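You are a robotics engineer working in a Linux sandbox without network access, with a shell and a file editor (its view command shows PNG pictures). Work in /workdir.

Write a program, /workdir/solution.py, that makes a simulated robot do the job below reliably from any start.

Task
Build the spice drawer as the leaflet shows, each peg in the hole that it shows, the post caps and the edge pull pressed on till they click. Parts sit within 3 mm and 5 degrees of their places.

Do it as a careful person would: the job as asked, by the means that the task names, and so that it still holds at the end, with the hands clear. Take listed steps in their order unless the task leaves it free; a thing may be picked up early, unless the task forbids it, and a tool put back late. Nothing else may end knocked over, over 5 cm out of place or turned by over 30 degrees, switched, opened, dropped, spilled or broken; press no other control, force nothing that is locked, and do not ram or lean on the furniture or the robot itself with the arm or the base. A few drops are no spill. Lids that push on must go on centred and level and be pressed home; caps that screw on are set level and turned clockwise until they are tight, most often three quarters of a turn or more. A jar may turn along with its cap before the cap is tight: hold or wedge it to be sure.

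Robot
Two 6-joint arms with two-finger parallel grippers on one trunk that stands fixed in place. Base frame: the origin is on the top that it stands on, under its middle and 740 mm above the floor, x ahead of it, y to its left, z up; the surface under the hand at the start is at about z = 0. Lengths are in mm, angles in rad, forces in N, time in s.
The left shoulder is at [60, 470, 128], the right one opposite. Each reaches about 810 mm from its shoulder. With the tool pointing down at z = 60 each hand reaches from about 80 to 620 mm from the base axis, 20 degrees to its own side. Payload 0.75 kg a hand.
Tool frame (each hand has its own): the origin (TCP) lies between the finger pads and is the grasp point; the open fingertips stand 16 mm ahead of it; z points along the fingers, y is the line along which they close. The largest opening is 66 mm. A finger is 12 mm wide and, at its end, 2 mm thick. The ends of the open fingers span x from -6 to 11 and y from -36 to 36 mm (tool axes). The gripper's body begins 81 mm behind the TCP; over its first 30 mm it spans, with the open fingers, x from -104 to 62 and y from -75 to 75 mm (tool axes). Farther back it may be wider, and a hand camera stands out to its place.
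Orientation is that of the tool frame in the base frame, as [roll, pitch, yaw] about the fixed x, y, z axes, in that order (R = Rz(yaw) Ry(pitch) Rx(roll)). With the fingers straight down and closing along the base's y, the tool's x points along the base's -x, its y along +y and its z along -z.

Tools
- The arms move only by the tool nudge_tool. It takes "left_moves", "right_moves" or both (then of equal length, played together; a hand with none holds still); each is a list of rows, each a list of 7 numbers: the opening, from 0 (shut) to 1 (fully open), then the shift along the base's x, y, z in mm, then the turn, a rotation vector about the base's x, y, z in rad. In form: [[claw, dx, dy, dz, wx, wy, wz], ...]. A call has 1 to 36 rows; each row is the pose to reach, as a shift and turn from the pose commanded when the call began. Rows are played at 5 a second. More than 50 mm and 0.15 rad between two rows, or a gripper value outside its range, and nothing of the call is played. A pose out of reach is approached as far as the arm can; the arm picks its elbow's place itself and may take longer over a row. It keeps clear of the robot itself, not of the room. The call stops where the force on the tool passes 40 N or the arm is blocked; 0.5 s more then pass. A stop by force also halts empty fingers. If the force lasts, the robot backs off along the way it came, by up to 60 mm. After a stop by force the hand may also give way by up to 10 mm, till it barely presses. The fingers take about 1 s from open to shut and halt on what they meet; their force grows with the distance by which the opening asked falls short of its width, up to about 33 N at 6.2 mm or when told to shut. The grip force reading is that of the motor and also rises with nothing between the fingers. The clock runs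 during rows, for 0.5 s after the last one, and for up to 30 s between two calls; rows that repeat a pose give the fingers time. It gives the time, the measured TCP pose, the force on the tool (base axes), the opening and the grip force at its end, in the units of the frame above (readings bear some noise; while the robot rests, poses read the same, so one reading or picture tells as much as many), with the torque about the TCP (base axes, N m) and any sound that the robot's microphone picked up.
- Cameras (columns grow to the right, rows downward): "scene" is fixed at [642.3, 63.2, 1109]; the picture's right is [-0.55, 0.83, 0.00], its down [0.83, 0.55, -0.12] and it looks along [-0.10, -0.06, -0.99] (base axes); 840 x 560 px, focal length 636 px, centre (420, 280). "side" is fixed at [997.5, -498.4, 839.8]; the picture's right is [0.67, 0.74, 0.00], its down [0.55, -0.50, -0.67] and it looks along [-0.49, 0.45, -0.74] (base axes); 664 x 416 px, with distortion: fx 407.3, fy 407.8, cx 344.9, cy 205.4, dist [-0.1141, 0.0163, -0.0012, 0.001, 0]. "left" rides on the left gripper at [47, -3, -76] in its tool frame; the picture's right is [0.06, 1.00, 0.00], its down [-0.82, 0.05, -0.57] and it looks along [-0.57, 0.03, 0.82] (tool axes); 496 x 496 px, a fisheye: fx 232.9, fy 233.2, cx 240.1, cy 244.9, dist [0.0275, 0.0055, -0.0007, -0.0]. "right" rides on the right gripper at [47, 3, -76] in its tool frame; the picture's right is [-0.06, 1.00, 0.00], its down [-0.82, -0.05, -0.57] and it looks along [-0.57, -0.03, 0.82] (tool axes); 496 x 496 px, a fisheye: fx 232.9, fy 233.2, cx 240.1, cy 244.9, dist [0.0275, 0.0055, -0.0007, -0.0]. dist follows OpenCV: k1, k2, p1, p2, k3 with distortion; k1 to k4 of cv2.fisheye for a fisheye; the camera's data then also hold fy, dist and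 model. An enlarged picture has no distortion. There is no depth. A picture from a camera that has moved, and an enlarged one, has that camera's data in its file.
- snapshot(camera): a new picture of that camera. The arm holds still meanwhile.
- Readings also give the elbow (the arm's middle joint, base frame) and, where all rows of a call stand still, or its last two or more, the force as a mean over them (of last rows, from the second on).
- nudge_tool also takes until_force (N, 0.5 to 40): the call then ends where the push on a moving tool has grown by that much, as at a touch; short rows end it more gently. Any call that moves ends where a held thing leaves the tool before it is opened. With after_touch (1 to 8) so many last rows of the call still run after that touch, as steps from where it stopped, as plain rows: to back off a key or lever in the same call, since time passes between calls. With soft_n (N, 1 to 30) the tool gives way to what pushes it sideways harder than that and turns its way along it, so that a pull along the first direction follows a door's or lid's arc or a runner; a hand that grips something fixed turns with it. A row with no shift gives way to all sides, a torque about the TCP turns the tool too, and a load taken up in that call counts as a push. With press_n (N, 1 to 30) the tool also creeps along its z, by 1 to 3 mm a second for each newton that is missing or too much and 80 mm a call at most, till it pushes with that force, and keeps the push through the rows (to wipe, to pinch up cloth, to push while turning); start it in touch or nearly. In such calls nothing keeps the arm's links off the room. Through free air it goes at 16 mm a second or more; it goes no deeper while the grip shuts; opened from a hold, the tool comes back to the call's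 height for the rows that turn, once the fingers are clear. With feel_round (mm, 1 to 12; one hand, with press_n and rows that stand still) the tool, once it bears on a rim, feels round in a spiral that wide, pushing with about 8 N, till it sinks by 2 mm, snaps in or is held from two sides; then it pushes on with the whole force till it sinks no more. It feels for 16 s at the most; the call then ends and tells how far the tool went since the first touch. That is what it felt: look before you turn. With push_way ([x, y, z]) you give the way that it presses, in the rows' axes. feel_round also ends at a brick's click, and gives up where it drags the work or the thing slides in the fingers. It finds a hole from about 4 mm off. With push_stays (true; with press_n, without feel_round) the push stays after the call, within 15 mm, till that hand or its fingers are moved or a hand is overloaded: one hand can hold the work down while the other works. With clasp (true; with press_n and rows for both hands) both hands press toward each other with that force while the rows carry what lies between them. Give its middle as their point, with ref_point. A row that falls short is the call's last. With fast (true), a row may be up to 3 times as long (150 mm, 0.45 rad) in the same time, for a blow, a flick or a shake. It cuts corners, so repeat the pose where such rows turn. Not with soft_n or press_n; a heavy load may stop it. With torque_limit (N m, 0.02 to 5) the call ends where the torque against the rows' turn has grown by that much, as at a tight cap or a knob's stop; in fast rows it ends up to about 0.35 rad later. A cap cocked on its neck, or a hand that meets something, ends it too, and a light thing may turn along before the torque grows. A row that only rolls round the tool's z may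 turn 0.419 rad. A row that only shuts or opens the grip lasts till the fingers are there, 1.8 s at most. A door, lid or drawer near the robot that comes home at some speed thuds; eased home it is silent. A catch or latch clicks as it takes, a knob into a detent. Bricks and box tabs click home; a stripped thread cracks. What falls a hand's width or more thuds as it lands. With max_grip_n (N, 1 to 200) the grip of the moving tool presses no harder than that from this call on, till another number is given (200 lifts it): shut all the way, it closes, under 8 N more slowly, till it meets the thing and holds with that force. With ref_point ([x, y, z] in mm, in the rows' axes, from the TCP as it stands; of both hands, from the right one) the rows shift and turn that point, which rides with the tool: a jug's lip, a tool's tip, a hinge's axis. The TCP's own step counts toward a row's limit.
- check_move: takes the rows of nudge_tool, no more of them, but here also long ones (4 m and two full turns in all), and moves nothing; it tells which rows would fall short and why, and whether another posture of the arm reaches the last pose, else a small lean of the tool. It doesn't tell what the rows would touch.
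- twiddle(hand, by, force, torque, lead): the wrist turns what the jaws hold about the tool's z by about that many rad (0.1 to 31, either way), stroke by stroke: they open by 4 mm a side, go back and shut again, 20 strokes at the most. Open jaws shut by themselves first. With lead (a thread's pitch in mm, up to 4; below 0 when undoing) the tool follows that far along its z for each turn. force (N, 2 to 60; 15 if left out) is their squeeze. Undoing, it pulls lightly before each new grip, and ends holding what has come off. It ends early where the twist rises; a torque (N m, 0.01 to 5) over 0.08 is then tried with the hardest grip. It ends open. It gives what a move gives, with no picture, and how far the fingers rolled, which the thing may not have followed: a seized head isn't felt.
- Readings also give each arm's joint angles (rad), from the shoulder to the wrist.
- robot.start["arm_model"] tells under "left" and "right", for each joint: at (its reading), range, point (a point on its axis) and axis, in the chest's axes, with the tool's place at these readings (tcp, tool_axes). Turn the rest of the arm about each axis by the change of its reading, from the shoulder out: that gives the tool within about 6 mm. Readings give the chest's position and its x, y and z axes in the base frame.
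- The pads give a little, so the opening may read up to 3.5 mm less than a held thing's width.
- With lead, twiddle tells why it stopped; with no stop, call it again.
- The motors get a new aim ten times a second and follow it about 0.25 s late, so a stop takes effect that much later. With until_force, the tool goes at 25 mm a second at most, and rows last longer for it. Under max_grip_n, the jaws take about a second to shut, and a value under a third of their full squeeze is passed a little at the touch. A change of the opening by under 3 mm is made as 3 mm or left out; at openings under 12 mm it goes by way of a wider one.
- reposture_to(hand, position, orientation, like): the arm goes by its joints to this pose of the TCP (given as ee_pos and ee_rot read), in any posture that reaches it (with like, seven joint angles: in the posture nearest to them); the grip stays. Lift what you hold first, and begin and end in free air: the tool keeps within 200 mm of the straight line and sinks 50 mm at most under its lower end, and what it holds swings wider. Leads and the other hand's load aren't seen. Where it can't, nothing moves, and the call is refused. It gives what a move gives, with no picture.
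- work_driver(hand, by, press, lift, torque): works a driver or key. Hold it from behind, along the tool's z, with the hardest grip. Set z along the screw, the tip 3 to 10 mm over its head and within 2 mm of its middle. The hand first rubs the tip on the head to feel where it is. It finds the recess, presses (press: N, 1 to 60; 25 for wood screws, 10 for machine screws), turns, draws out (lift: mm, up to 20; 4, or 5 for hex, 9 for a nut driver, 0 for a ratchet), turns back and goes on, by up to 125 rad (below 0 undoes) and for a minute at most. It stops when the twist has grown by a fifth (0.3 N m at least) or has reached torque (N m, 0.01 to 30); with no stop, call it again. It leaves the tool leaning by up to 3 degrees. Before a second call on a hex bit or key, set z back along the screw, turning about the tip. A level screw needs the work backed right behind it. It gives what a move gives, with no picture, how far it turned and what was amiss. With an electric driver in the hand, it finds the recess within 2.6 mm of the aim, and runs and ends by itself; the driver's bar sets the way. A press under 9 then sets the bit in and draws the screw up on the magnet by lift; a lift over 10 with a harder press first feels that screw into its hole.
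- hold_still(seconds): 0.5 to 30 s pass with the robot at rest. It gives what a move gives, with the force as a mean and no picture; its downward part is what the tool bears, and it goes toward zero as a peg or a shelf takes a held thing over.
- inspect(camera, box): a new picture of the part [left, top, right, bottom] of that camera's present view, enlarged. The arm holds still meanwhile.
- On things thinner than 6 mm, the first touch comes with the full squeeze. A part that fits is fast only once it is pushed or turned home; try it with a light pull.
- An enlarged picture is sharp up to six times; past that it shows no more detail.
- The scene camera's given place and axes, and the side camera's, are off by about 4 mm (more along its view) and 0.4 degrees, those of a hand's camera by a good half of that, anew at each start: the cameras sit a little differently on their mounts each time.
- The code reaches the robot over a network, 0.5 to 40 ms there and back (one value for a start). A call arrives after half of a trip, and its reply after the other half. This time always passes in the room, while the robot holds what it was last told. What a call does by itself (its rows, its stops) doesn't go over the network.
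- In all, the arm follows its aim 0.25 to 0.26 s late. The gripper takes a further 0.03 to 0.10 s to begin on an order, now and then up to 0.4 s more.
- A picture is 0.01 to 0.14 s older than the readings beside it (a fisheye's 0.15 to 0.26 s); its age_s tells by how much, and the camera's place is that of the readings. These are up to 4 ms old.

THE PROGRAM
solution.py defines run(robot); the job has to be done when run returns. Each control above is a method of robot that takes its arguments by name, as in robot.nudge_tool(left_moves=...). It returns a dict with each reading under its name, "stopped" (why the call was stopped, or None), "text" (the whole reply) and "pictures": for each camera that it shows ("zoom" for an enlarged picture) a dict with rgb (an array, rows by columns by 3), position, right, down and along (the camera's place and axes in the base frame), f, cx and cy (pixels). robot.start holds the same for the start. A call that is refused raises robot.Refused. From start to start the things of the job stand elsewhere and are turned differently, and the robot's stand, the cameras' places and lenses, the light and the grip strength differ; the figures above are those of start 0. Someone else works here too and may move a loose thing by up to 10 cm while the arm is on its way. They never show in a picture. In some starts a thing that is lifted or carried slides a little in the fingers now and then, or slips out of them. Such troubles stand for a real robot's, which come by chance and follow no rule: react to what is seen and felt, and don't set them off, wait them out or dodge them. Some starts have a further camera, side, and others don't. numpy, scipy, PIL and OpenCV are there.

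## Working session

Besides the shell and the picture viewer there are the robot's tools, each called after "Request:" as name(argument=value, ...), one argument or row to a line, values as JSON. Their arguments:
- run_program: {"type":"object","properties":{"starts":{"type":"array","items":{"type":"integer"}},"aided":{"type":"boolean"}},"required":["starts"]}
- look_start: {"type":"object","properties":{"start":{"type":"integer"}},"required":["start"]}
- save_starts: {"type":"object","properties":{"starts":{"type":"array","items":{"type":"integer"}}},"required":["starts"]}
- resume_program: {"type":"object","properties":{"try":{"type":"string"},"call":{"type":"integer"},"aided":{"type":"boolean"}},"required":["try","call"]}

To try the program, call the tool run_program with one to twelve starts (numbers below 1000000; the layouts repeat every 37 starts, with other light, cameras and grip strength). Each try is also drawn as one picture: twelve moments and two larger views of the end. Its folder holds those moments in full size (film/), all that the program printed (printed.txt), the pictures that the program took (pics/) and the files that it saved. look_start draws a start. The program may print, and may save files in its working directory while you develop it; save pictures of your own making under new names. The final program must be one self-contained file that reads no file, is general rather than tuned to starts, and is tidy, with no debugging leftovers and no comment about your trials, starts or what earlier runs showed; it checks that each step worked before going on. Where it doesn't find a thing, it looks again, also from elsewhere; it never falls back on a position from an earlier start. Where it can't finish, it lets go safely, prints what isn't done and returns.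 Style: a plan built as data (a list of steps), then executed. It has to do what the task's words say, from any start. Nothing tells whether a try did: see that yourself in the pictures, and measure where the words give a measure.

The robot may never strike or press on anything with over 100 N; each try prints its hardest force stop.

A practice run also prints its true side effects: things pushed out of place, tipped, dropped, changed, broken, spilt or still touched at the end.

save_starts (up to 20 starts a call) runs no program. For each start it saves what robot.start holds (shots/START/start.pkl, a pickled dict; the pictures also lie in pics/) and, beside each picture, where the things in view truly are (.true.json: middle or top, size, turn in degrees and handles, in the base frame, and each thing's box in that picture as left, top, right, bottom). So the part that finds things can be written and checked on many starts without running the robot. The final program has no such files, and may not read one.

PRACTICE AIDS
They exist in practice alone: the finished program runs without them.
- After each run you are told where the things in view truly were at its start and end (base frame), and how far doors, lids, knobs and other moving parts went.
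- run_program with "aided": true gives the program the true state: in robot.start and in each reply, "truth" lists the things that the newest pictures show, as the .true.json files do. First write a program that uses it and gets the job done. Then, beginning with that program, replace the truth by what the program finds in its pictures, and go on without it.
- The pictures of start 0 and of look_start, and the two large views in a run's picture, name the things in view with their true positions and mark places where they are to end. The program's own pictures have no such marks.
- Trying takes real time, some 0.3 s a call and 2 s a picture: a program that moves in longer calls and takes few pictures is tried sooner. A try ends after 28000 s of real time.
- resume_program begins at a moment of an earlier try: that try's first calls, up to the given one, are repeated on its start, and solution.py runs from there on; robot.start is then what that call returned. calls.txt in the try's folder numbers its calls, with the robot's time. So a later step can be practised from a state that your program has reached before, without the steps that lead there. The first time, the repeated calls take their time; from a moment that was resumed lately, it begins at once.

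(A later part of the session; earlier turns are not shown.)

```bash
cd /workdir && cat src/cell.py
```

```text
# ---------------------------------------------------------------- the robot among its things

TABLE = Blocks.of(box(-300, 1000, -1000, 1000, -100, 0))
ROBOT_FRAME = Blocks.of([box(-80, 90, -70, 70, 0, 1200)] + [square(half, 0, top, 60, 470 * side) for side in (-1, 1) for half, top in ((112, 45), (68, 175))])
PARKED = {hand: joints(SHOULDER[hand], tool_pose((300, 500 * side, 320), 0, 0.1)) for hand, side in SIDE.items()}
STANDING, LEANING, EDGE_ON = (4, 4, 0.4, 1.0, 0.3, 3), (3, 3, 0.4, 2, 2, 3), (1, 4, 0.4, 1.0, 0.3, 3)
HELD = (4, 0.8, 4, 0.8, 4, 0.8)
CAMERA_OFF = offset_grid((3, 3), (3, 3), 0, (2.5, 0.5), (2.5, 0.5), (1, 1))
GONE, SEEN, WELL_SEEN = 0.3, 0.45, 0.7
LEEWAY = 4.0


class Thing:
    """A part or a fixture. Its pose is kept in the frame of the thing or arm that holds it.
    A part has strayed if it was found away from its place; glimpse is then the picture that showed it, till it has been sized up."""

    def __init__(self, kind, T, holder=None):
        self.kind, self.fitted, self.score, self.strayed, self.glimpse = kind, False, WELL_SEEN, False, None
        self.put(T, holder)

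    def put(self, T, holder=None):
        self.holder, self.local = holder, squared_up(T if holder is None else inv(holder.T) @ T)

    @property
    def T(self):
        return self.local if self.holder is None else self.holder.T @ self.local

    @property
    def corners(self):
        return apply(self.T, self.kind.shape.corners)

    @property
    def pivot(self):
        """The frame in which it is apt to shift: between the pads if held, else under its middle, with z as upright as may be."""
        if isinstance(self.holder, Arm):
            return inv(self.local) @ PAD_MIDDLE @ rot_y(np.arctan2(*self.holder.T[2, [0, 2]]))
        return SAME if self.T[2, 2] > 0.9 else inv(self.T) @ pose(apply(self.T, self.kind.shape.middle))


class Cell:
    """The arms, the cameras, and what is known of the things on the table."""

    def __init__(self, robot):
        self.link = Link(robot)
        self.arms = left, right = [Arm(self.link, hand) for hand in SIDE]
        left.other, right.other = right, left
        self.scene = self.link.lenses["scene"].T
        self.things, self.board, self.home, self.wood, self.last_views = [], None, None, {}, []
        self.random = np.random.default_rng(0)

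    def add(self, kind, T, holder=None):
        self.things.append(Thing(kind, T, holder))
        return self.things[-1]

    def forget(self, part):
        part.fitted = False
        self.things.remove(part)

    @property
    def drawer(self):
        """The drawer bottom and all that is fitted to it."""
        return [t for t in self.things if t is self.board or t.fitted]

    @property
    def fixtures(self):
        return [t for t in self.things if t.kind in (BOTTOM_KIND, TRAY_KIND, RACK_KIND)]

    def in_the_way(self, part):
        """Whether a loose part lies on the drawer bottom or close by it."""
        return part.holder in (None, self.board) and part.kind.shape.blocks.at(part.T).clearance(BOTTOM.blocks.at(self.board.T), 60.0) < 60

    def loose(self, kind):
        return [t for t in self.things if t.kind is kind and not t.fitted]

    def lacks(self, kind):
        return sum(t.kind is kind for t in self.things) < STOCK.count(kind)

    def support(self, point, inset=0.0):
        """The fixture under a point, if there is one."""
        for fixture in self.fixtures:
            low, high = fixture.kind.shape.boxes[0]
            if (np.abs(apply(inv(fixture.T), point) - (low + high) / 2) < (high - low) / 2 - inset)[:2].all():
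                return fixture
        return None

    def level(self, point, inset=0.0):
        """The height of the top under a point."""
        fixture = self.support(point, inset)
        return fixture.T[2, 3] if fixture else 0.0

    def height(self, shape, T):
        """How far a shape at T is over the tops under its corners."""
        return min(corner[2] - self.level(corner, 4) for corner in apply(T, shape.corners))

    # ---- keeping clear

    def obstacles(self, *but):
        standing = [t for t in self.things if t not in but and not isinstance(t.holder, Arm)]
        return Blocks.joined([TABLE, ROBOT_FRAME] + [t.kind.shape.blocks.at(t.T, t.kind.margin) for t in standing])

    @staticmethod
    def bulk(arm, read):
        """The arm's links, hand and load with the joints at these readings."""
        tools = arm.modelled(read, arm.error)
        parts = [link_blocks(arm.shoulder, read + arm.error[:6]).at(SAME), hand_blocks(max(arm.width, 66 * arm.claw), margin=2).at(tools)]
        return Blocks.joined(parts + ([arm.load.kind.shape.blocks.at(tools @ arm.load.local)] if arm.load else []))

    def travel(self, arm, goal):
        """Takes an arm to a tool pose, or to joint readings, by a way that keeps clear of everything."""
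        arm.renew_aim()
        arm.stand()
        arm.bias = SAME
        goal = goal if goal.ndim == 1 else arm.joints_for(goal)
        arm.swing(*self.clear_way(arm, arm.meant, goal), goal)

    def clear_way(self, arm, start, goal):
        """Postures to pass between two others: the first detour that is clear, or else the best one, improved by small changes."""
        fixed = Blocks.joined([self.obstacles(), self.bulk(arm.other, arm.other.read_joints())])
        tight = self.bulk(arm, np.array([start, goal])).clearance(fixed, 30.0)

        def rated(vias):
            stops = [start, *vias, goal]
            path = np.vstack([np.linspace(a, b, int(np.abs(b - a).max() / 0.04) + 2) for a, b in zip(stops, stops[1:])])
            if (path[:, 4] < min(0.25, start[4], goal[4])).any() or (path < JOINT_LOW).any() or (path > JOINT_HIGH).any():
                return np.inf, np.inf, vias
            away = norm(forward(arm.base, path)[:, None, :3, 3] - forward(arm.base, np.array([start, goal]))[:, :3, 3])
            lack = np.maximum(np.minimum(22, (tight - 3 + 0.12 * away).min(1)) - self.bulk(arm, path).clearance(fixed, 22.0), 0)
            return lack.max() + lack.sum() / 10, lack.max(), vias

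        best, detours = (np.inf, np.inf, []), self.detours(arm, start, goal)
        for _ in range(600):
            vias = next(detours, None)
            if vias is None:
                vias = np.array(list(best[2]) or [(start + goal) / 2])
                vias = vias + self.random.normal(0, 0.15, vias.shape) * (self.random.random(vias.shape) < 0.3)
            best = min(best, rated(vias), key=lambda way: way[0])
            if best[0] == 0:
                break
        if best[0] > 0 or _ > 16: log('  travel', arm.hand[0], goal, 'tries', _, 'short %.1f' % best[1], tight)  #dev
        if best[1] > 8 or tight[1] < -LEEWAY:
            raise Trouble(f"there is no clear way for the {arm.hand} arm")
        return best[2]

    def travel_near(self, arm, poses):
        """Travels to the first of the tool poses that is within reach and well clear, or else to the clearest."""
        arm.bias = SAME
        read = arm.joints_for(np.array(poses))
        room = self.bulk(arm, read).clearance(self.obstacles(), 15.0)
        self.travel(arm, read[np.argmax(room - 100 * np.isinf(awkwardness(read + arm.error[:6])) - 100 * (read[:, 2] < 0.35))])

    def detours(self, arm, start, goal):
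        """Lists of postures to pass on the way, the shortest first."""
        def raised(q, height):
            up = arm.joints_for(shifted(arm.modelled(q, arm.error), UP * height))
            return up if np.isfinite(awkwardness(up)) else q - [0, height / norm(forward(arm.base, q)[:2, 3] - arm.base[:2]), 0, 0, 0, 0]

        for first, last in sorted(itertools.product((0, 50, 100, 170), repeat=2), key=sum):
            yield [raised(q, height) for q, height in ((start, first), (goal, last)) if height]
        for _ in range(100):
            first, last = self.random.choice((0, 30, 80, 150), 2)
            middle = start + (goal - start) * self.random.uniform(0.2, 0.8, 6) + self.random.normal([0, -0.3, 0.1, 0, 0, 0], 0.25)
            yield [raised(start, first), middle, raised(goal, last)]

    def back_off(self, arm):
        """Takes a hand straight out from among things: upward, or if empty along its fingers where that is clearer."""
        arm.stand()
        ways = []
        for way in [UP] + ([] if arm.load else [-arm.T[:3, 2]]):
            poses = shifted(arm.T, np.arange(0, 125, 8)[:, None] * way)
            read = arm.joints_for(poses)
            room = self.bulk(arm, read).clearance(self.obstacles(), 8.0)
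            last = np.argmax(room - 100 * (read[:, 2] < min(0.45, read[0, 2])))
            ways.append((room[1:last + 1].min(initial=8.0), last, poses[last]))
        _, last, T = max(ways, key=lambda way: way[0])
        if last:
            arm.go(T, speed=6)

    def park(self, *arms):
        for arm in arms or self.arms:
            if np.abs(arm.read_joints() - PARKED[arm.hand]).max() > 0.1:
                self.travel(arm, PARKED[arm.hand])

    # ---- looking

    def eye(self, camera):
        return next((arm.camera for arm in self.arms if arm.hand == camera), self.scene)

    def sight(self, views, free=(), used=(), sigma=None):
        """Sets up a fit of the free things (each with its spread) and, if sigma is given, the cameras, helped by the used things;
        all else only hides. Gives the sight, and the bodies of the things and of the cameras, these by their names."""
        cameras = {view.camera: Body(None, self.eye(view.camera), sigma) for view in views}

        def body(shape, T, holder, *more):
            carrier = cameras.get(holder.hand) if isinstance(holder, Arm) else None
            return Body(shape, T if carrier is None else inv(carrier.T) @ T, *more, carrier=carrier)

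        things = {t: body(t.kind.shape, t.T, t.holder, free[t] if t in free else None, t in free or t in used, t.pivot) for t in self.things}
        robot = [body(shape, T, arm, None, False) for arm in self.arms for shape, T in arm.shapes]
        return Sight({view: cameras[view.camera] for view in views}, [*things.values(), *robot]), things | cameras

    def from_above(self, free):
        """Fits things in a close-up from the scene camera; gives their bodies, and leaves it to the caller to believe them."""
        sight, bodies = self.sight([self.link.close_up("scene", self.scene, np.vstack([t.corners for t in free]))], free)
        sight.refine((10, 6, 3, 2))
        shown('above', sight, bodies, free, self)  #dev
        return bodies

    def from_hands(self, targets, free, used, offsets=None):
        """Fits things, and the cameras if there are used things to go by, in two pictures from each of the hands: a whole one and
        a close-up of its target points. The free things are first sought at the offsets. Gives the bodies."""
        pairs = [(self.link.picture(arm.hand), self.link.close_up(arm.hand, arm.camera, points, 3.0)) for arm, points in targets.items()]
        self.last_views = [view for pair in pairs for view in pair]
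        dump(self, self.last_views, free, used, offsets)  #dev
        return self.fit_views(pairs, free, used, offsets)  #dev

    def fit_views(self, pairs, free, used, offsets):  #dev
        sight, bodies = self.sight(self.last_views, free, used, (2.5, 2.5, 2.5, 1, 1, 1) if used else None)
        biases = {bodies[arm.hand]: arm.bias for arm in self.arms if arm.hand in bodies}
        starts = [inv(biases.get(b, SAME)) @ b.T for b in sight.free]
        scenery = [b for b in sight.bodies if b.used and b.carrier is None]
        for pair in pairs if used else ():
            camera = sight.views[pair[0]]
            Sight(dict.fromkeys(pair, camera), sight.bodies).only(camera, scenery, sight.search(camera, CAMERA_OFF, pair[:1], scenery))
        view, slack = (pairs[0][0], 2) if len(pairs) == 1 else (pairs[1][1], 3)
        for body in [bodies[t] for t in free if offsets is not None]:
            sight.only(body, [body], sight.search(body, offsets, [view], [body], slack, keep=4))
        sight.refine((4, 2), starts)
        shown('hand ' + ' '.join(pair[0].camera[0] for pair in pairs), sight, bodies, free, self)  #dev
        for group in ([t for t in used if t not in free], [t for t in used if t is self.board]):
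            scores, counts = np.array([(bodies[t].score, bodies[t].count) for t in group]).reshape(-1, 2).T
            if counts.sum() > 80 and scores @ counts < SEEN * counts.sum():
                raise Trouble("things aren't where they were")
        return bodies

    def believe(self, bodies, things=()):
        """Takes over fitted poses: first those of the hands' cameras, then those of the things."""
        for arm in self.arms:
            if arm.hand in bodies:
                arm.correct(bodies[arm.hand].T)
        for thing in things:
            thing.put(bodies[thing].placed, thing.holder)

    def watch(self, arm, poses):
        """Takes the other hand to where it sees an arm's load from the side as that goes through the poses, and is out of its way."""
        tools = poses @ inv(arm.load.local)
        swept = [self.bulk(arm, q) for q in arm.joints_for(np.array([arm.T, *tools, tools[-1] @ at(0, 0, -STAND_OFF)]))]
        self.look_on(arm.other, arm.load, poses, tools[0, :3, 1], swept, [[(arm.shapes[0][0], T)] for T in tools])

    def look_on(self, watcher, part, poses, way, swept=(), hands=((),)):
        """Takes a hand to where it sees a part in each of the poses, as far as may be along a way or against it.
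        It keeps off the swept blocks and looks past the hand that goes with each pose."""
        watcher.grip(66)
        watcher.bias = SAME
        points = part.kind.shape.points[self.random.permutation(len(part.kind.shape.points))[:60]]
        points = np.array([apply(T, points) for T in poses])
        grid = np.meshgrid(np.arange(0, 360, 15) * DEG, np.arange(30, 81, 12) * DEG, np.arange(4) * np.pi / 2, (0, 0.25), (130, 170, 220, 280, 350))
        heading, pitch, roll, lean, distance = (a.ravel() for a in grid)
        eyes = tool_pose(points.mean((0, 1)), heading, pitch) @ rot_z(roll) @ pose(-distance[:, None] * UP)
        posts = eyes @ rot_y(lean) @ pose(-HAND_CAMERA)
        cost = awkwardness(watcher.posture(posts)) / 2 + 4 * (1 - np.abs(eyes[:, :3, 2] @ way)) + distance / 150
        if np.isinf(cost.min()):
            raise Trouble(f"the {watcher.hand} hand can't get a look at the {part.kind.name}")
        posts, cost = posts[np.isfinite(cost)], cost[np.isfinite(cost)]
        room = self.bulk(watcher, watcher.joints_for(posts)).clearance(Blocks.joined([self.obstacles(), *swept]), 40.0)
        cost += 2 * ramp(room, 40, 18) + 100 * ramp(room, 18, -20)
        posts, cost = posts[np.argsort(cost)[:80]], np.sort(cost)[:80]
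        standing = [(t.kind.shape, t.T) for t in self.things if t is not part and not isinstance(t.holder, Arm)]
        screens = [Group(standing + list(hand)) for hand in hands]
        fingers, lens = watcher.shapes[0][0], self.link.lenses[watcher.hand]
        for (i, T), (screen, P) in itertools.product(enumerate(posts), zip(screens, points)):
            camera = T @ watcher.camera_in_tool
            hidden = screen.hides(camera[:3, 3], P) | fingers.hides(HAND_CAMERA, apply(inv(T), P))
            cost[i] += 6 * (hidden | ~lens.inside(lens.project(apply(inv(camera), P)), 25)).mean() / len(poses)
        log('  watch %.1f' % cost.min(), (posts[cost.argmin()] @ watcher.camera_in_tool)[:3, 3] - points.mean((0, 1)), 'y', way)  #dev
        self.travel(watcher, posts[cost.argmin()])
```

```bash
cd /workdir && cat src/work.py
```

```text
# ---------------------------------------------------------------- fitting the parts

SEATED, POST_LEAN = (1.5, 1, 4, 2, 2, 2), 0.7


@dataclass
class Step:
    """One part to fit: its place on the drawer bottom, how it goes in, and the heights over its place at which it may catch.
    It is let go drop mm over its place; one that clicks on is brought in with its outer side lowered by the angle dip."""
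    kind: Kind
    place: np.ndarray
    how: object
    ledges: tuple
    drop: float = 0.0
    dip: float = 0.0
    part: Thing = None

    def __str__(self):
        return f"the {self.kind.name} at ({self.place[0, 3]:.0f}, {self.place[1, 3]:.0f}) on the drawer bottom"

    @property
    def release(self):
        return shifted(self.place, UP * self.drop)

    @property
    def rise(self):
        return self.ledges[0] + 14 - self.drop

    @property
    def outward(self):
        return unit(np.sign(self.place[:3, 3]) * (1, 1, 0))

    def strain(self, arm, board, G):
        """What it costs an arm with these grips to dip the part."""
        dipped = turned_about(self.place, self.place[:3, 3], np.cross(UP, self.outward) * self.dip)
        return awkwardness(arm.posture(board @ dipped @ G)) / 2 if self.dip else 0.0

    @property
    def done(self):
        return self.part is not None and self.part.fitted

    def do(self, cell):
        for fixture in cell.fixtures:
            if fixture is cell.board or any(part.holder is fixture for part in cell.loose(self.kind)):
                follow(cell, fixture)
        for part in [part for part in cell.things if part.glimpse and (part.kind is self.kind or cell.in_the_way(part))]:
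            size_up(cell, part)
        if not cell.loose(self.kind):
            seek(cell, self.kind, retrieve)
        parts = cell.loose(self.kind)
        fit_part(cell, fetch(cell, self, [part for part in parts if part.holder is cell.board] or parts), self)

    def costs(self, cell, arm, leeway=0.0):
        """What it costs an arm to fit its load as it holds it, for each turn that leaves the part the same."""
        G = self.kind.turns @ inv(arm.load.local)
        cost = access_cost(arm, cell.board.T @ self.release @ G, arm.load_width, self.rise, RELEASE_SPREAD, cell.obstacles().at(SAME, -leeway))
        return cost + self.strain(arm, cell.board.T, G)


class Fitting:
    """An arm with a part over the place where the part belongs, and the other hand looking on.
    Offsets are poses of the part in the frame of that place; lag is how far the arm trails them on its way down."""

    def __init__(self, cell, arm, step):
        self.cell, self.arm, self.step, self.part, self.lag = cell, arm, step, arm.load, SAME
        self.snags, self.clicks, self.engaged = 0, cell.link.clicks, False
        self.turn = np.argmin(np.minimum(step.costs(cell, arm), 50 + step.costs(cell, arm, LEEWAY)))
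        self.place = step.place @ step.kind.turns[self.turn]
        self.outward = step.outward @ self.place[:3, :3]
        self.check_room()
        cell.travel_near(arm, [self.tool(at(0, 0, step.ledges[0] + extra)) for extra in (40, 30, 20, 14)])
        cell.watch(arm, self.goal @ np.array([at(0, 0, step.ledges[0] + 3), at(0, 0, step.drop)]))
        self.look(np.zeros(3))
        self.check_room()

    def check_room(self):
        if np.isinf(self.step.costs(self.cell, self.arm, LEEWAY)[self.turn]):
            raise Trouble(f"the {self.part.kind.name} can't be fitted as it lies in the fingers")

    def lowest(self, top):
        """How far down from a height the hand has room to take the part."""
        heights = np.linspace(top, self.step.drop, 30)
        tools = shifted(self.goal @ inv(self.part.local), heights[:, None] * UP)
        costs = access_cost(self.arm, tools, self.arm.load_width, 0, RELEASE_SPREAD, self.cell.obstacles())
        return heights[np.logical_and.accumulate(np.isfinite(costs))].min(initial=top)

    @property
    def goal(self):
        return self.cell.board.T @ self.place

    @property
    def offset(self):
        return inv(self.goal) @ self.part.T

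    @property
    def held(self):
        """The point of the part that lies between the pads."""
        return apply(inv(self.part.local), PAD_MIDDLE[:3, 3])

    def tool(self, offset):
        return self.goal @ inv(self.lag) @ offset @ inv(self.part.local)

    def where(self, point):
        """How far a point of the part is from where it belongs."""
        return apply(self.offset, point) - point

    def look(self, nose):
        """Measures the offset anew; but not along a panel that is engaged, as what it touches then leans with it."""
        points = np.vstack([around(apply(T, nose), 22) for T in (self.part.T, self.goal @ at(0, 0, self.step.ledges[0]))])
        held = self.held
        before = self.where(held)
        look_at_load(self.cell, self.arm, self.cell.drawer, points)
        if self.engaged:
            log('   held back %.1f' % (before - self.where(held))[0])  #dev
            self.arm.bias = shifted(self.arm.bias, self.goal[:3, 0] * (before - self.where(held))[0])
        state(self, 'look', nose)  #dev

    @property
    def clicked(self):
        return self.cell.link.clicks > self.clicks

    def try_bearing(self, offsets, point, force=0.0, aside=(0, 0, 0), speed=2.0):
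        """Goes through the offsets with a point of the part pressing down by a force, and aside; says whether it came through."""
        point = apply(self.part.local, point)
        return self.arm.bear([self.tool(o) for o in offsets], self.goal[:3, :3] @ aside - UP * force, point, speed) and self.arm.holds

    def bear(self, *how, **more):
        if not self.try_bearing(*how, **more):
            check_hold(self.arm)
            raise Snag(f"the {self.part.kind.name} met with too much force")

    def line_up(self, nose, start, offset, tolerance):
        """Comes from start to an offset, each time by the same way so that the joints' friction acts alike,
        till the nose is over its spot within the tolerance."""
        for attempt in range(4):
            self.bear([start], nose, speed=5)
            self.bear([offset], nose, speed=3)
            self.lag = self.offset @ inv(offset) @ self.lag
            state(self, 'lined', nose)  #dev
            if attempt == 0:
                self.look(nose)
            miss = apply(self.offset, nose) - apply(offset, nose)
            if norm(miss * (1, 1, 0.3)) < tolerance * (1 + attempt / 4):
                return

    def peck(self, nose, ledge, offset, spots, aside, tolerance):
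        """Lines the nose up over one spot after another and sets it down, till it is felt and then seen to sink past the ledge.
        offset gives the part's offset for a spot and a height of the nose."""
        for spot in spots:
            self.line_up(nose, offset(spot + aside, ledge + 10), offset(spot, ledge + 3), tolerance)
            self.bear([offset(spot, ledge - 6)], nose)
            state(self, 'felt', nose)  #dev
            if self.where(nose)[2] < ledge - 2.5:
                self.look(nose)
                if self.where(nose)[2] < ledge - 2.5:
                    return
        raise Snag(f"the {self.part.kind.name} didn't find its way in")

    def check_seat(self, height, *points):
        for point in points:
            miss = self.where(point)
            if miss[2] > height or norm(miss[:2]) > 8 or self.offset[2, 2] < np.cos(10 * DEG):
                raise Snag(f"the {self.part.kind.name} didn't go home")

    def draw_out(self):
        """Sets the part straight where it is, so that it doesn't take its neighbours along, and lifts it clear."""
        self.arm.relax()
        self.look(np.zeros(3))
        self.lag, self.engaged = SAME, False
        heights = [max(self.where(nose)[2] for nose in self.part.kind.noses), self.step.ledges[0] + 14]
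        self.bear([at(0, 0, height) for height in (heights[0], max(heights))], np.zeros(3), speed=3)


def state(job, tag, nose=(0, 0, 0)):  #dev
    log('  ', tag, job.where(nose), 'tilt', vec(job.offset)[3:], 'F', np.array(job.arm.reading('wrist_force')), 'call', CALLS[0])  #dev


def push_in(job):
    """Pegs and posts: pecks at the hole till the part goes in, presses it home, and sets it upright so that it can't spring when let go."""
    ledge = job.step.ledges[0]
    nose = np.array([0, 0, -ledge])
    sideways = unit(np.cross(UP, job.arm.T[:3, 3] - job.arm.shoulder)) @ job.goal[:3, :3]
    spots = [rot_z(2.4 * k + job.snags)[:2, 0] * max(0, (0.3 + 0.15 * job.snags) * (k - 1)) for k in range(7)]
    job.peck(nose, ledge, lambda spot, height: at(*spot, height), spots, 4 * sideways[:2], 0.45)
    for force in (6.0, 9.0, 6.0, 6.0):
        job.bear([at(0, 0, 2)], nose, force)
        state(job, 'home', nose)  #dev
        job.look(nose)
        if job.where(nose)[2] < 1.2 and norm(job.offset[:2, 2]) < DEG:
            break
        job.lag = shifted(job.lag, 0.6 * job.where(job.held) * (1, 1, 0))
    job.check_seat(5, nose)


def slide_in(job):
    """Panels: at each ledge, pecks in first the end that is nearer the fingers and then the other;
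    then lowers the part as far as it goes and the hand has room. From there it slides home by its weight."""
    ledges, middle = job.step.ledges, apply(inv(job.part.local), (0, 0, 0))
    first, second = sorted(job.part.kind.noses, key=lambda nose: norm(nose - middle))
    along, length = unit(first - second), norm(first - second)
    across = np.cross(UP, along)
    spots = np.array([0, 0, 1, -1, 2, -2, 3, -3]) * (0.7 + 0.2 * job.snags)
    if not job.step.drop:
        spots = (spots + POST_LEAN) * (job.outward @ across)

    def ends(aside, height, other_aside, other_height, shift):
        turning = (across * (other_height - height) - UP * (other_aside - aside)) / length
        return shifted(turned_about(SAME, first, turning), across * aside + UP * height + along * shift)

    for ledge, shift in zip(ledges, (2.2, 1.0)):
        job.peck(first, ledge, lambda spot, height: ends(spot, height, spot, ledge + 7, -shift), spots, 4, 0.6)
        job.engaged = True
        job.bear([ends(0, ledge - 6, 0, ledge + 9, shift)], first)
        job.peck(second, ledge, lambda spot, height: ends(0, ledge - 7, spot, height, shift), spots, 4, 0.6)
        job.bear([at(0, 0, ledge - 11)], middle)
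        job.look(first)
        job.check_seat(ledge - 5, first, second)
    height = ledges[-1] - 11
    lowest = job.lowest(height)
    log('   lowest %.0f' % lowest, vec(job.part.local @ job.arm.grasp))  #dev
    while height > lowest and job.where(middle)[2] < height + 6:
        height = max(height - 15, lowest)
        job.bear([at(0, 0, height)], middle, speed=4)
        state(job, 'lower', first)  #dev
    if not height:
        job.bear([SAME], middle, 2.0)
    job.look(first)
    job.check_seat(ledges[-1] - 5, first, second)


def hook_over(job, nose, slant=SAME):
    """Dips a rim over the outer side of its seat, draws it in against that side, and levels it till the inner rim drops too."""
    ledge, out = job.step.ledges[0], job.outward

    def dipped(aside, height, share=1.0):
        return shifted(turned_about(SAME, nose, np.cross(UP, out) * job.step.dip * share) @ slant, out * aside + UP * height)

    job.arm.go(job.tool(dipped(0, ledge + 14, 0.5)), speed=8)
    job.look(nose)
    job.arm.go(job.tool(dipped(5, ledge + 6)), speed=3)
    state(job, 'near', nose)  #dev
    for weight in 1.2 + job.snags + 0.8 * np.arange(3):
        job.bear([dipped(5, ledge)], nose, weight)
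        state(job, 'down', nose)  #dev
        if job.where(nose)[2] < ledge + 1.2:
            break
    for pull in (2.0, 3.0):
        for share, more in ((1, 0), (-0.2, 0.3)):
            job.bear([dipped(-3, ledge, share)], nose, weight + more, -pull * out)
            state(job, 'drawn' if share == 1 else 'level', nose)  #dev
            if job.where(nose) @ out < -10:
                raise Snag(f"the {job.part.kind.name} slipped off its seat")
        job.bear([dipped(0, ledge - 4, 0)], nose, weight + 0.8)
        state(job, 'back', nose)  #dev
        if job.where(nose)[2] > ledge - 3:
            job.look(nose)
        if job.where(nose)[2] < ledge - 3 or job.clicked:
            return
        weight += 0.8
    raise Snag(f"the {job.part.kind.name} didn't slip over its seat")


def press_home(job):
    """Presses harder and harder, keeping the part centred, till it clicks or the fingers can do no more."""
    aside, middle = np.zeros(2), np.zeros(3)
    for force in range(4, 37, 4):
        if job.clicked or job.arm.reading("wrist_force")[2] > 28 or not job.try_bearing([at(*aside, 1)], middle, force):
            break
        aside -= 0.7 * job.where(middle)[:2]
        state(job, 'force %d' % force)  #dev
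    job.arm.relax()
    if job.arm.holds and not job.clicked:
        job.look(middle)
        job.check_seat(5, middle)


def cap_on(job):
    hook_over(job, np.array([0, 0, -job.step.ledges[0]]))
    press_home(job)


def pull_on(job):
    """Sets the pull astride the front with one end low, slides that end against the end of the notch, and lowers the other."""
    along = np.array([0, 1, 0]) * np.sign((inv(job.goal) @ job.arm.T)[1, 2] + 1e-9) * -1
    end = 40 * along
    slant = shifted(turned_about(SAME, end, np.cross(UP, along) * 4 * DEG), -4 * along)
    hook_over(job, end - UP * job.step.ledges[0], slant)
    job.bear([slant], end, 2.0)
    state(job, 'sunk', end)  #dev
    job.look(end)
    job.bear([shifted(slant, 6 * along)], end, 1.5, 1.5 * along)
    state(job, 'slid', end)  #dev
    job.bear([pose(2 * along)], np.zeros(3), 2.0, 1.0 * along)
    state(job, 'flat', end)  #dev
    job.look(end)
    job.check_seat(job.step.ledges[0] - 2, end, -end)
    press_home(job)


def press_down(cell, point, proud, most):
    """Presses a point of the drawer that stands proud with shut fingertips, harder and harder up to a force, or till something clicks."""
    cell.park()
    heading, pitch, roll = (a.ravel() for a in np.meshgrid(np.arange(-180, 180, 10) * DEG, np.arange(0.2, 1.05, 0.1), (0, np.pi)))
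    tips = np.c_[np.where(roll, -3.5, 7), 0 * roll, 16 + 0 * roll]
    tools = tool_pose(point, heading, pitch) @ rot_z(roll) @ pose(-tips)
    costs = {arm: access_cost(arm, shifted(tools, UP * (8 - proud)), 0, 30 + proud, 0, cell.obstacles()) + 2 * pitch for arm in cell.arms}
    arm = min(costs, key=lambda arm: costs[arm].min())
    if np.isinf(costs[arm].min()):
        return
    tool, tip, clicks = tools[costs[arm].argmin()], tips[costs[arm].argmin()], cell.link.clicks
    arm.grip(0)
    cell.travel_near(arm, [shifted(tool, UP * height) for height in (60, 35)])
    cell.believe(cell.from_hands({arm: around(point, 60)}, {}, cell.drawer))
    arrive(arm, shifted(tool, UP * 6), shifted(tool, UP * 20), 1.5)
    for force in np.arange(3, most + 1, 5):
        if cell.link.clicks > clicks or not arm.bear([shifted(tool, -UP * proud)], -UP * force, tip, speed=2):
            break
        log('   press', force, apply(arm.T, tip) - point, np.array(arm.reading('wrist_force')))  #dev
        tool = shifted(tool, -0.7 * (apply(arm.T, tip) - point) * (1, 1, 0))
    arm.relax()
    arm.go(shifted(tool, UP * 30), speed=6)
    arm.grip(66)


def top_of(part, T):
    """Where to press on a part at T: the middle of its top, or for a panel a point towards its higher end."""
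    low, high = part.kind.shape.bounds
    reach = 0.6 * high[0] * np.sign(T[2, 0]) if part.kind.long else 0
    return apply(T, (reach, 0, high[2]))


def check_fit(cell, arm, part, height):
    """Looks how a part that has been let go at a height sits, and presses it down if it stands proud;
    if it isn't in its place even then, it counts as loose again."""
    place = part.T
    points = np.vstack([part.corners, around(shifted(place, UP * height)[:3, 3], 35)])
    offsets = offset_grid((6, 2), (6, 2), (8 + height / 2, 2), (6, 3), (6, 2), 0) + (0, 0, 4 + height / 2, 0, 0, 0)
    for presses in range(3):
        body = cell.from_hands({arm: points, arm.other: points}, {part: SEATED}, cell.drawer, offsets)[part]
        miss = as_vector(inv(place) @ body.T)
        log('  seat', part.kind.name, '%.2f/%d' % (body.score, body.count), vec(inv(place) @ body.T))  #dev
        if body.score < SEEN:
            cell.forget(part)
            break
        centred = norm(miss[:2]) < 4.5 and norm(miss[3:]) < 8 * DEG
        if centred and miss[2] < 2.8:
            return
        if presses == 2 or not centred:
            part.put(body.T, cell.board)
            part.fitted = False
            break
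        posts = {arm: arm.read_joints() for arm in cell.arms}
        press_down(cell, top_of(part, body.T), miss[2], 13)
        cell.park()
        for watcher, post in posts.items():
            cell.travel(watcher, post)
    raise Trouble(f"the {part.kind.name} didn't stay in its place")


def fit_part(cell, arm, step):
    """Fits the part that a hand holds, starting afresh where it snags; lets go and checks how it sits."""
    job = Fitting(cell, arm, step)
    while True:
        try:
            step.how(job)
            break
        except Snag as snag:
            log('SNAG', snag, 'call', CALLS[0])  #dev
            job.snags += 1
            job.draw_out()
            if job.snags == 3:
                raise snag
            job.check_room()
    step.part, job.part.fitted, height = job.part, True, max(0, job.where(step.kind.shape.middle)[2])
    release(cell, arm, job.goal, cell.board, 3.0 if step.how is push_in else 0.0)
    check_fit(cell, arm, job.part, height)
    if step.dip and not job.clicked:
        press_down(cell, top_of(job.part, job.goal), 0, 43)
    cell.park(arm.other, arm)


def share_caps(cell):
    """Passes caps across the bare drawer bottom till each hand has two on its own side of the table."""
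    for _ in range(8):
        follow(cell, cell.board)
        caps = cell.loose(CAP_KIND)
        passing = [cap for cap in caps if cap.holder is cell.board]
        own = {arm: [cap for cap in caps if cap not in passing and cap.T[1, 3] * arm.side > 0] for arm in cell.arms}
        taker = min(own, key=lambda arm: len(own[arm]))
        if passing:
            poses, room = table_spots(cell, passing[0], taker, CAP_KIND.rests[:1])
            costs = [access_cost(taker, poses @ tool_pose((0, 0, 20), 0, pitch), 66, LIFT, 0, cell.obstacles()) for pitch in (0, 0.9)]
            parts, T = passing, poses[np.argmin(np.minimum(costs, 20).sum(0) - room / 10 + 100 * (room < 15))]
        elif len(own[taker.other]) > 2:
            parts, T = own[taker.other], cell.board.T @ at(-30, np.clip(apply(inv(cell.board.T), cell.board.T[:3, 3] * (1, 0, 1))[1], -90, 90), 8.1)
        else:
            return
        step = Step(CAP_KIND, inv(cell.board.T) @ T, None, (18,))
        arm = fetch(cell, step, parts)
        put_down(cell, arm, T @ CAP_KIND.turns[step.costs(cell, arm).argmin()])
        cell.park()


# ---------------------------------------------------------------- sliding the drawer within reach

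FINGERTIP, SQUEEZE = np.array([0.0, 0.0, 14.0]), 10.0


def stances(cell, steps):
    """Poses for the drawer near the one it first had, with a cost for how hard the steps that are left would be there; the best first."""
    start = cell.board.T
    poses = np.array([start] + [pose((x, y, 0)) @ cell.home @ rot_z(degrees * DEG)
                                for x in (0, -10, -20, -30) for y in range(-24, 25, 12) for degrees in range(-24, 25, 3)])
    others = Blocks.joined([t.kind.shape.blocks.at(t.T, t.kind.margin) for t in cell.things if cell.board not in (t, t.holder)])
    room = np.min([BOTTOM.blocks.at(np.array([blend(start, T, s) for T in poses])).clearance(others) for s in (0.5, 1)], 0)
    distance, angle = np.array([gap(start, T) for T in poses]).T
    cost = np.where(distance + angle > 1e-3, 1 + 2 * ramp(room, 10, 4) + 100 * (room < 3) + distance / 40 + angle, 0)
    built = [BOTTOM.blocks]
    for step in steps:
        if not step.done:
            G, width, weakness = step.kind.grips
            G = (step.kind.turns[:, None] @ G).reshape(-1, 4, 4)
            width, weakness = np.tile(width, len(step.kind.turns)), np.tile(weakness + step.kind.blindness(), len(step.kind.turns))
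            some = cell.random.permutation(np.flatnonzero((G[:, 2, 2] < 0) & (weakness < 4)))[:500]
            weakness = weakness[some] + tightness(step.release @ G[some], width[some], RELEASE_SPREAD, Blocks.joined(built))
            grips = Grips(None, G[some], width[some], weakness).sample(120)
            least = np.min([(reach_cost(arm, poses[:, None] @ step.release @ grips.G, step.rise) + step.strain(arm, poses[:, None], grips.G)
                             + grips.cost).min(1) for arm in cell.arms], 0)
            cost += np.minimum(least, 10) ** 2 / 4
        built.append(step.kind.shape.blocks.at(step.place))
    log('  stance', vec(inv(start) @ poses[cost.argmin()]), '%.1f' % cost.min(), 'room %.1f' % room[cost.argmin()], 'as is %.1f' % cost[(distance + angle).argmin()])  #dev
    return poses[np.argsort(cost)]


def pinch_poses(cell, goal):
    """For each hand, the tool's pose on the drawer bottom with its shut fingers just off the side edge; None if there is no room."""
    board, holds = cell.board, {}
    heading, pitch, roll = (a.ravel() for a in np.meshgrid(np.arange(-180, 180, 10) * DEG, np.arange(0.1, 1.05, 0.1), (0, np.pi)))
    skew = 40 * np.clip(yaw_of(inv(board.T) @ goal) / (10 * DEG), -1, 1)
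    for arm, side in zip(cell.arms, SIDE.values()):
        tools = np.concatenate([tool_pose((x - side * skew, 148 * side, -10), heading, pitch) @ rot_z(roll) @ pose(-FINGERTIP) for x in (-40, -15, 10)])
        own = Blocks.joined([t.kind.shape.blocks.at(t.local if t.fitted else SAME) for t in cell.drawer])
        cost = tightness(shifted(tools, (0, 4 * side, 0)), np.zeros(len(tools)), 0, own) + 6 * (tools[:, 1, 2] * side + 0.45) ** 2
        cost += np.max([access_cost(arm, blend(board.T, goal, s) @ tools, 0, 40, 0, cell.obstacles(*cell.drawer)) for s in (0, 0.5, 1)], 0)
        if np.isinf(cost.min()):
            return None
        holds[arm] = tools[cost.argmin()]
        log('  pinch', arm.hand, '%.1f' % cost.min(), apply(tools[cost.argmin()], FINGERTIP), tools[cost.argmin()][:3, 2] * 10)  #dev
    return holds


def slide_drawer(cell, goal, holds):
    """Pinches the drawer bottom by its side edges between both hands' fingertips and slides it to a new pose."""
    board, start = cell.board, cell.board.T
    for arm, hold in holds.items():
        beside = start @ shifted(hold, (0, 4 * arm.side, 0))
        arm.grip(0)
        cell.travel_near(arm, [beside @ at(0, 0, -back) for back in (70, STAND_OFF)])
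        cell.believe(cell.from_hands({arm: around(apply(beside, FINGERTIP), 60)}, {}, cell.drawer + cell.fixtures))
        arm.go(beside @ at(0, 0, -STAND_OFF), beside, speed=6)
    drag = {arm: np.zeros(3) for arm in holds}

    def push(way, squeeze):
        aims = {arm: arm.aims_along(arm.joints_for(way @ hold), drag[arm] - way[:, :3, 1] * arm.side * squeeze, FINGERTIP) for arm, hold in holds.items()}
        ran = play(cell.link, aims)
        log('  tips', [apply(inv(way[-1]) @ arm.T, FINGERTIP) for arm in holds], [np.array(arm.reading('wrist_force')) for arm in holds], [d.copy() for d in drag.values()])  #dev
        return ran

    holds = {arm: shifted(hold, (0, -6 * arm.side, 0)) for arm, hold in holds.items()}
    for squeeze in (1.0, SQUEEZE / 2, SQUEEZE):
        if not push(np.array([start] * 6), squeeze):
            raise Trouble("the arms met something as they took hold of the drawer bottom")
        if squeeze == SQUEEZE / 2:
            holds = {arm: inv(start) @ arm.T for arm in holds}
    tips, done = np.array([apply(hold, FINGERTIP) for hold in holds.values()]), 0.0
    for share in (0.2, 0.5, 0.8, 1, 1, 1):
        meant = blend(start, goal, share)
        ran = push(np.array([blend(start, goal, s) for s in np.linspace(done, share, 9)[1:]] + [meant]), SQUEEZE)
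        now = np.array([apply(inv(meant) @ arm.T, FINGERTIP) for arm in holds])
        if abs(norm(now[0] - now[1]) - norm(tips[0] - tips[1])) > 14 or np.abs(now[:, 2] - tips[:, 2]).max() > 10:
            raise Trouble("the drawer bottom slipped from between the fingertips")
        swing = rot_z(np.cross(unit(tips[0] - tips[1]), unit(now[0] - now[1]))[2])
        board.put(meant @ shifted(swing, (now - apply(swing, tips)).mean(0) * (1, 1, 0)))
        distance, angle = gap(board.T, goal)
        log('  slid', share, vec(inv(meant) @ board.T))  #dev
        if not ran or distance < 3 and angle < DEG:
            break
        for arm, tip in zip(holds, tips):
            drag[arm][:2] += 0.8 * np.linalg.solve(arm.give(FINGERTIP)[:2, :2], (apply(meant, tip) - apply(board.T, tip))[:2])
            drag[arm] *= min(1, 0.6 * SQUEEZE / max(norm(drag[arm]), 1e-9))
        done = share
    play(cell.link, {arm: arm.slack_aims() for arm in holds})
    for arm in holds:
        aside = shifted(arm.T, board.T[:3, 1] * 5 * arm.side)
        arm.go(aside, aside @ at(0, 0, -STAND_OFF), speed=6)
    cell.park()
    log('  believed', vec(inv(goal) @ board.T))  #dev
    look_round(cell)
    log('  seen', vec(inv(goal) @ board.T))  #dev


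def bring_within_reach(cell, steps):
    """Slides the drawer, if need be, to where the steps that are left can best be done."""
    for _ in range(3):
        for goal in stances(cell, steps)[:12]:
            if max(gap(goal, cell.board.T)) < 1e-3:
                return
            holds = pinch_poses(cell, goal)
            if holds:
                slide_drawer(cell, goal, holds)
                break
```

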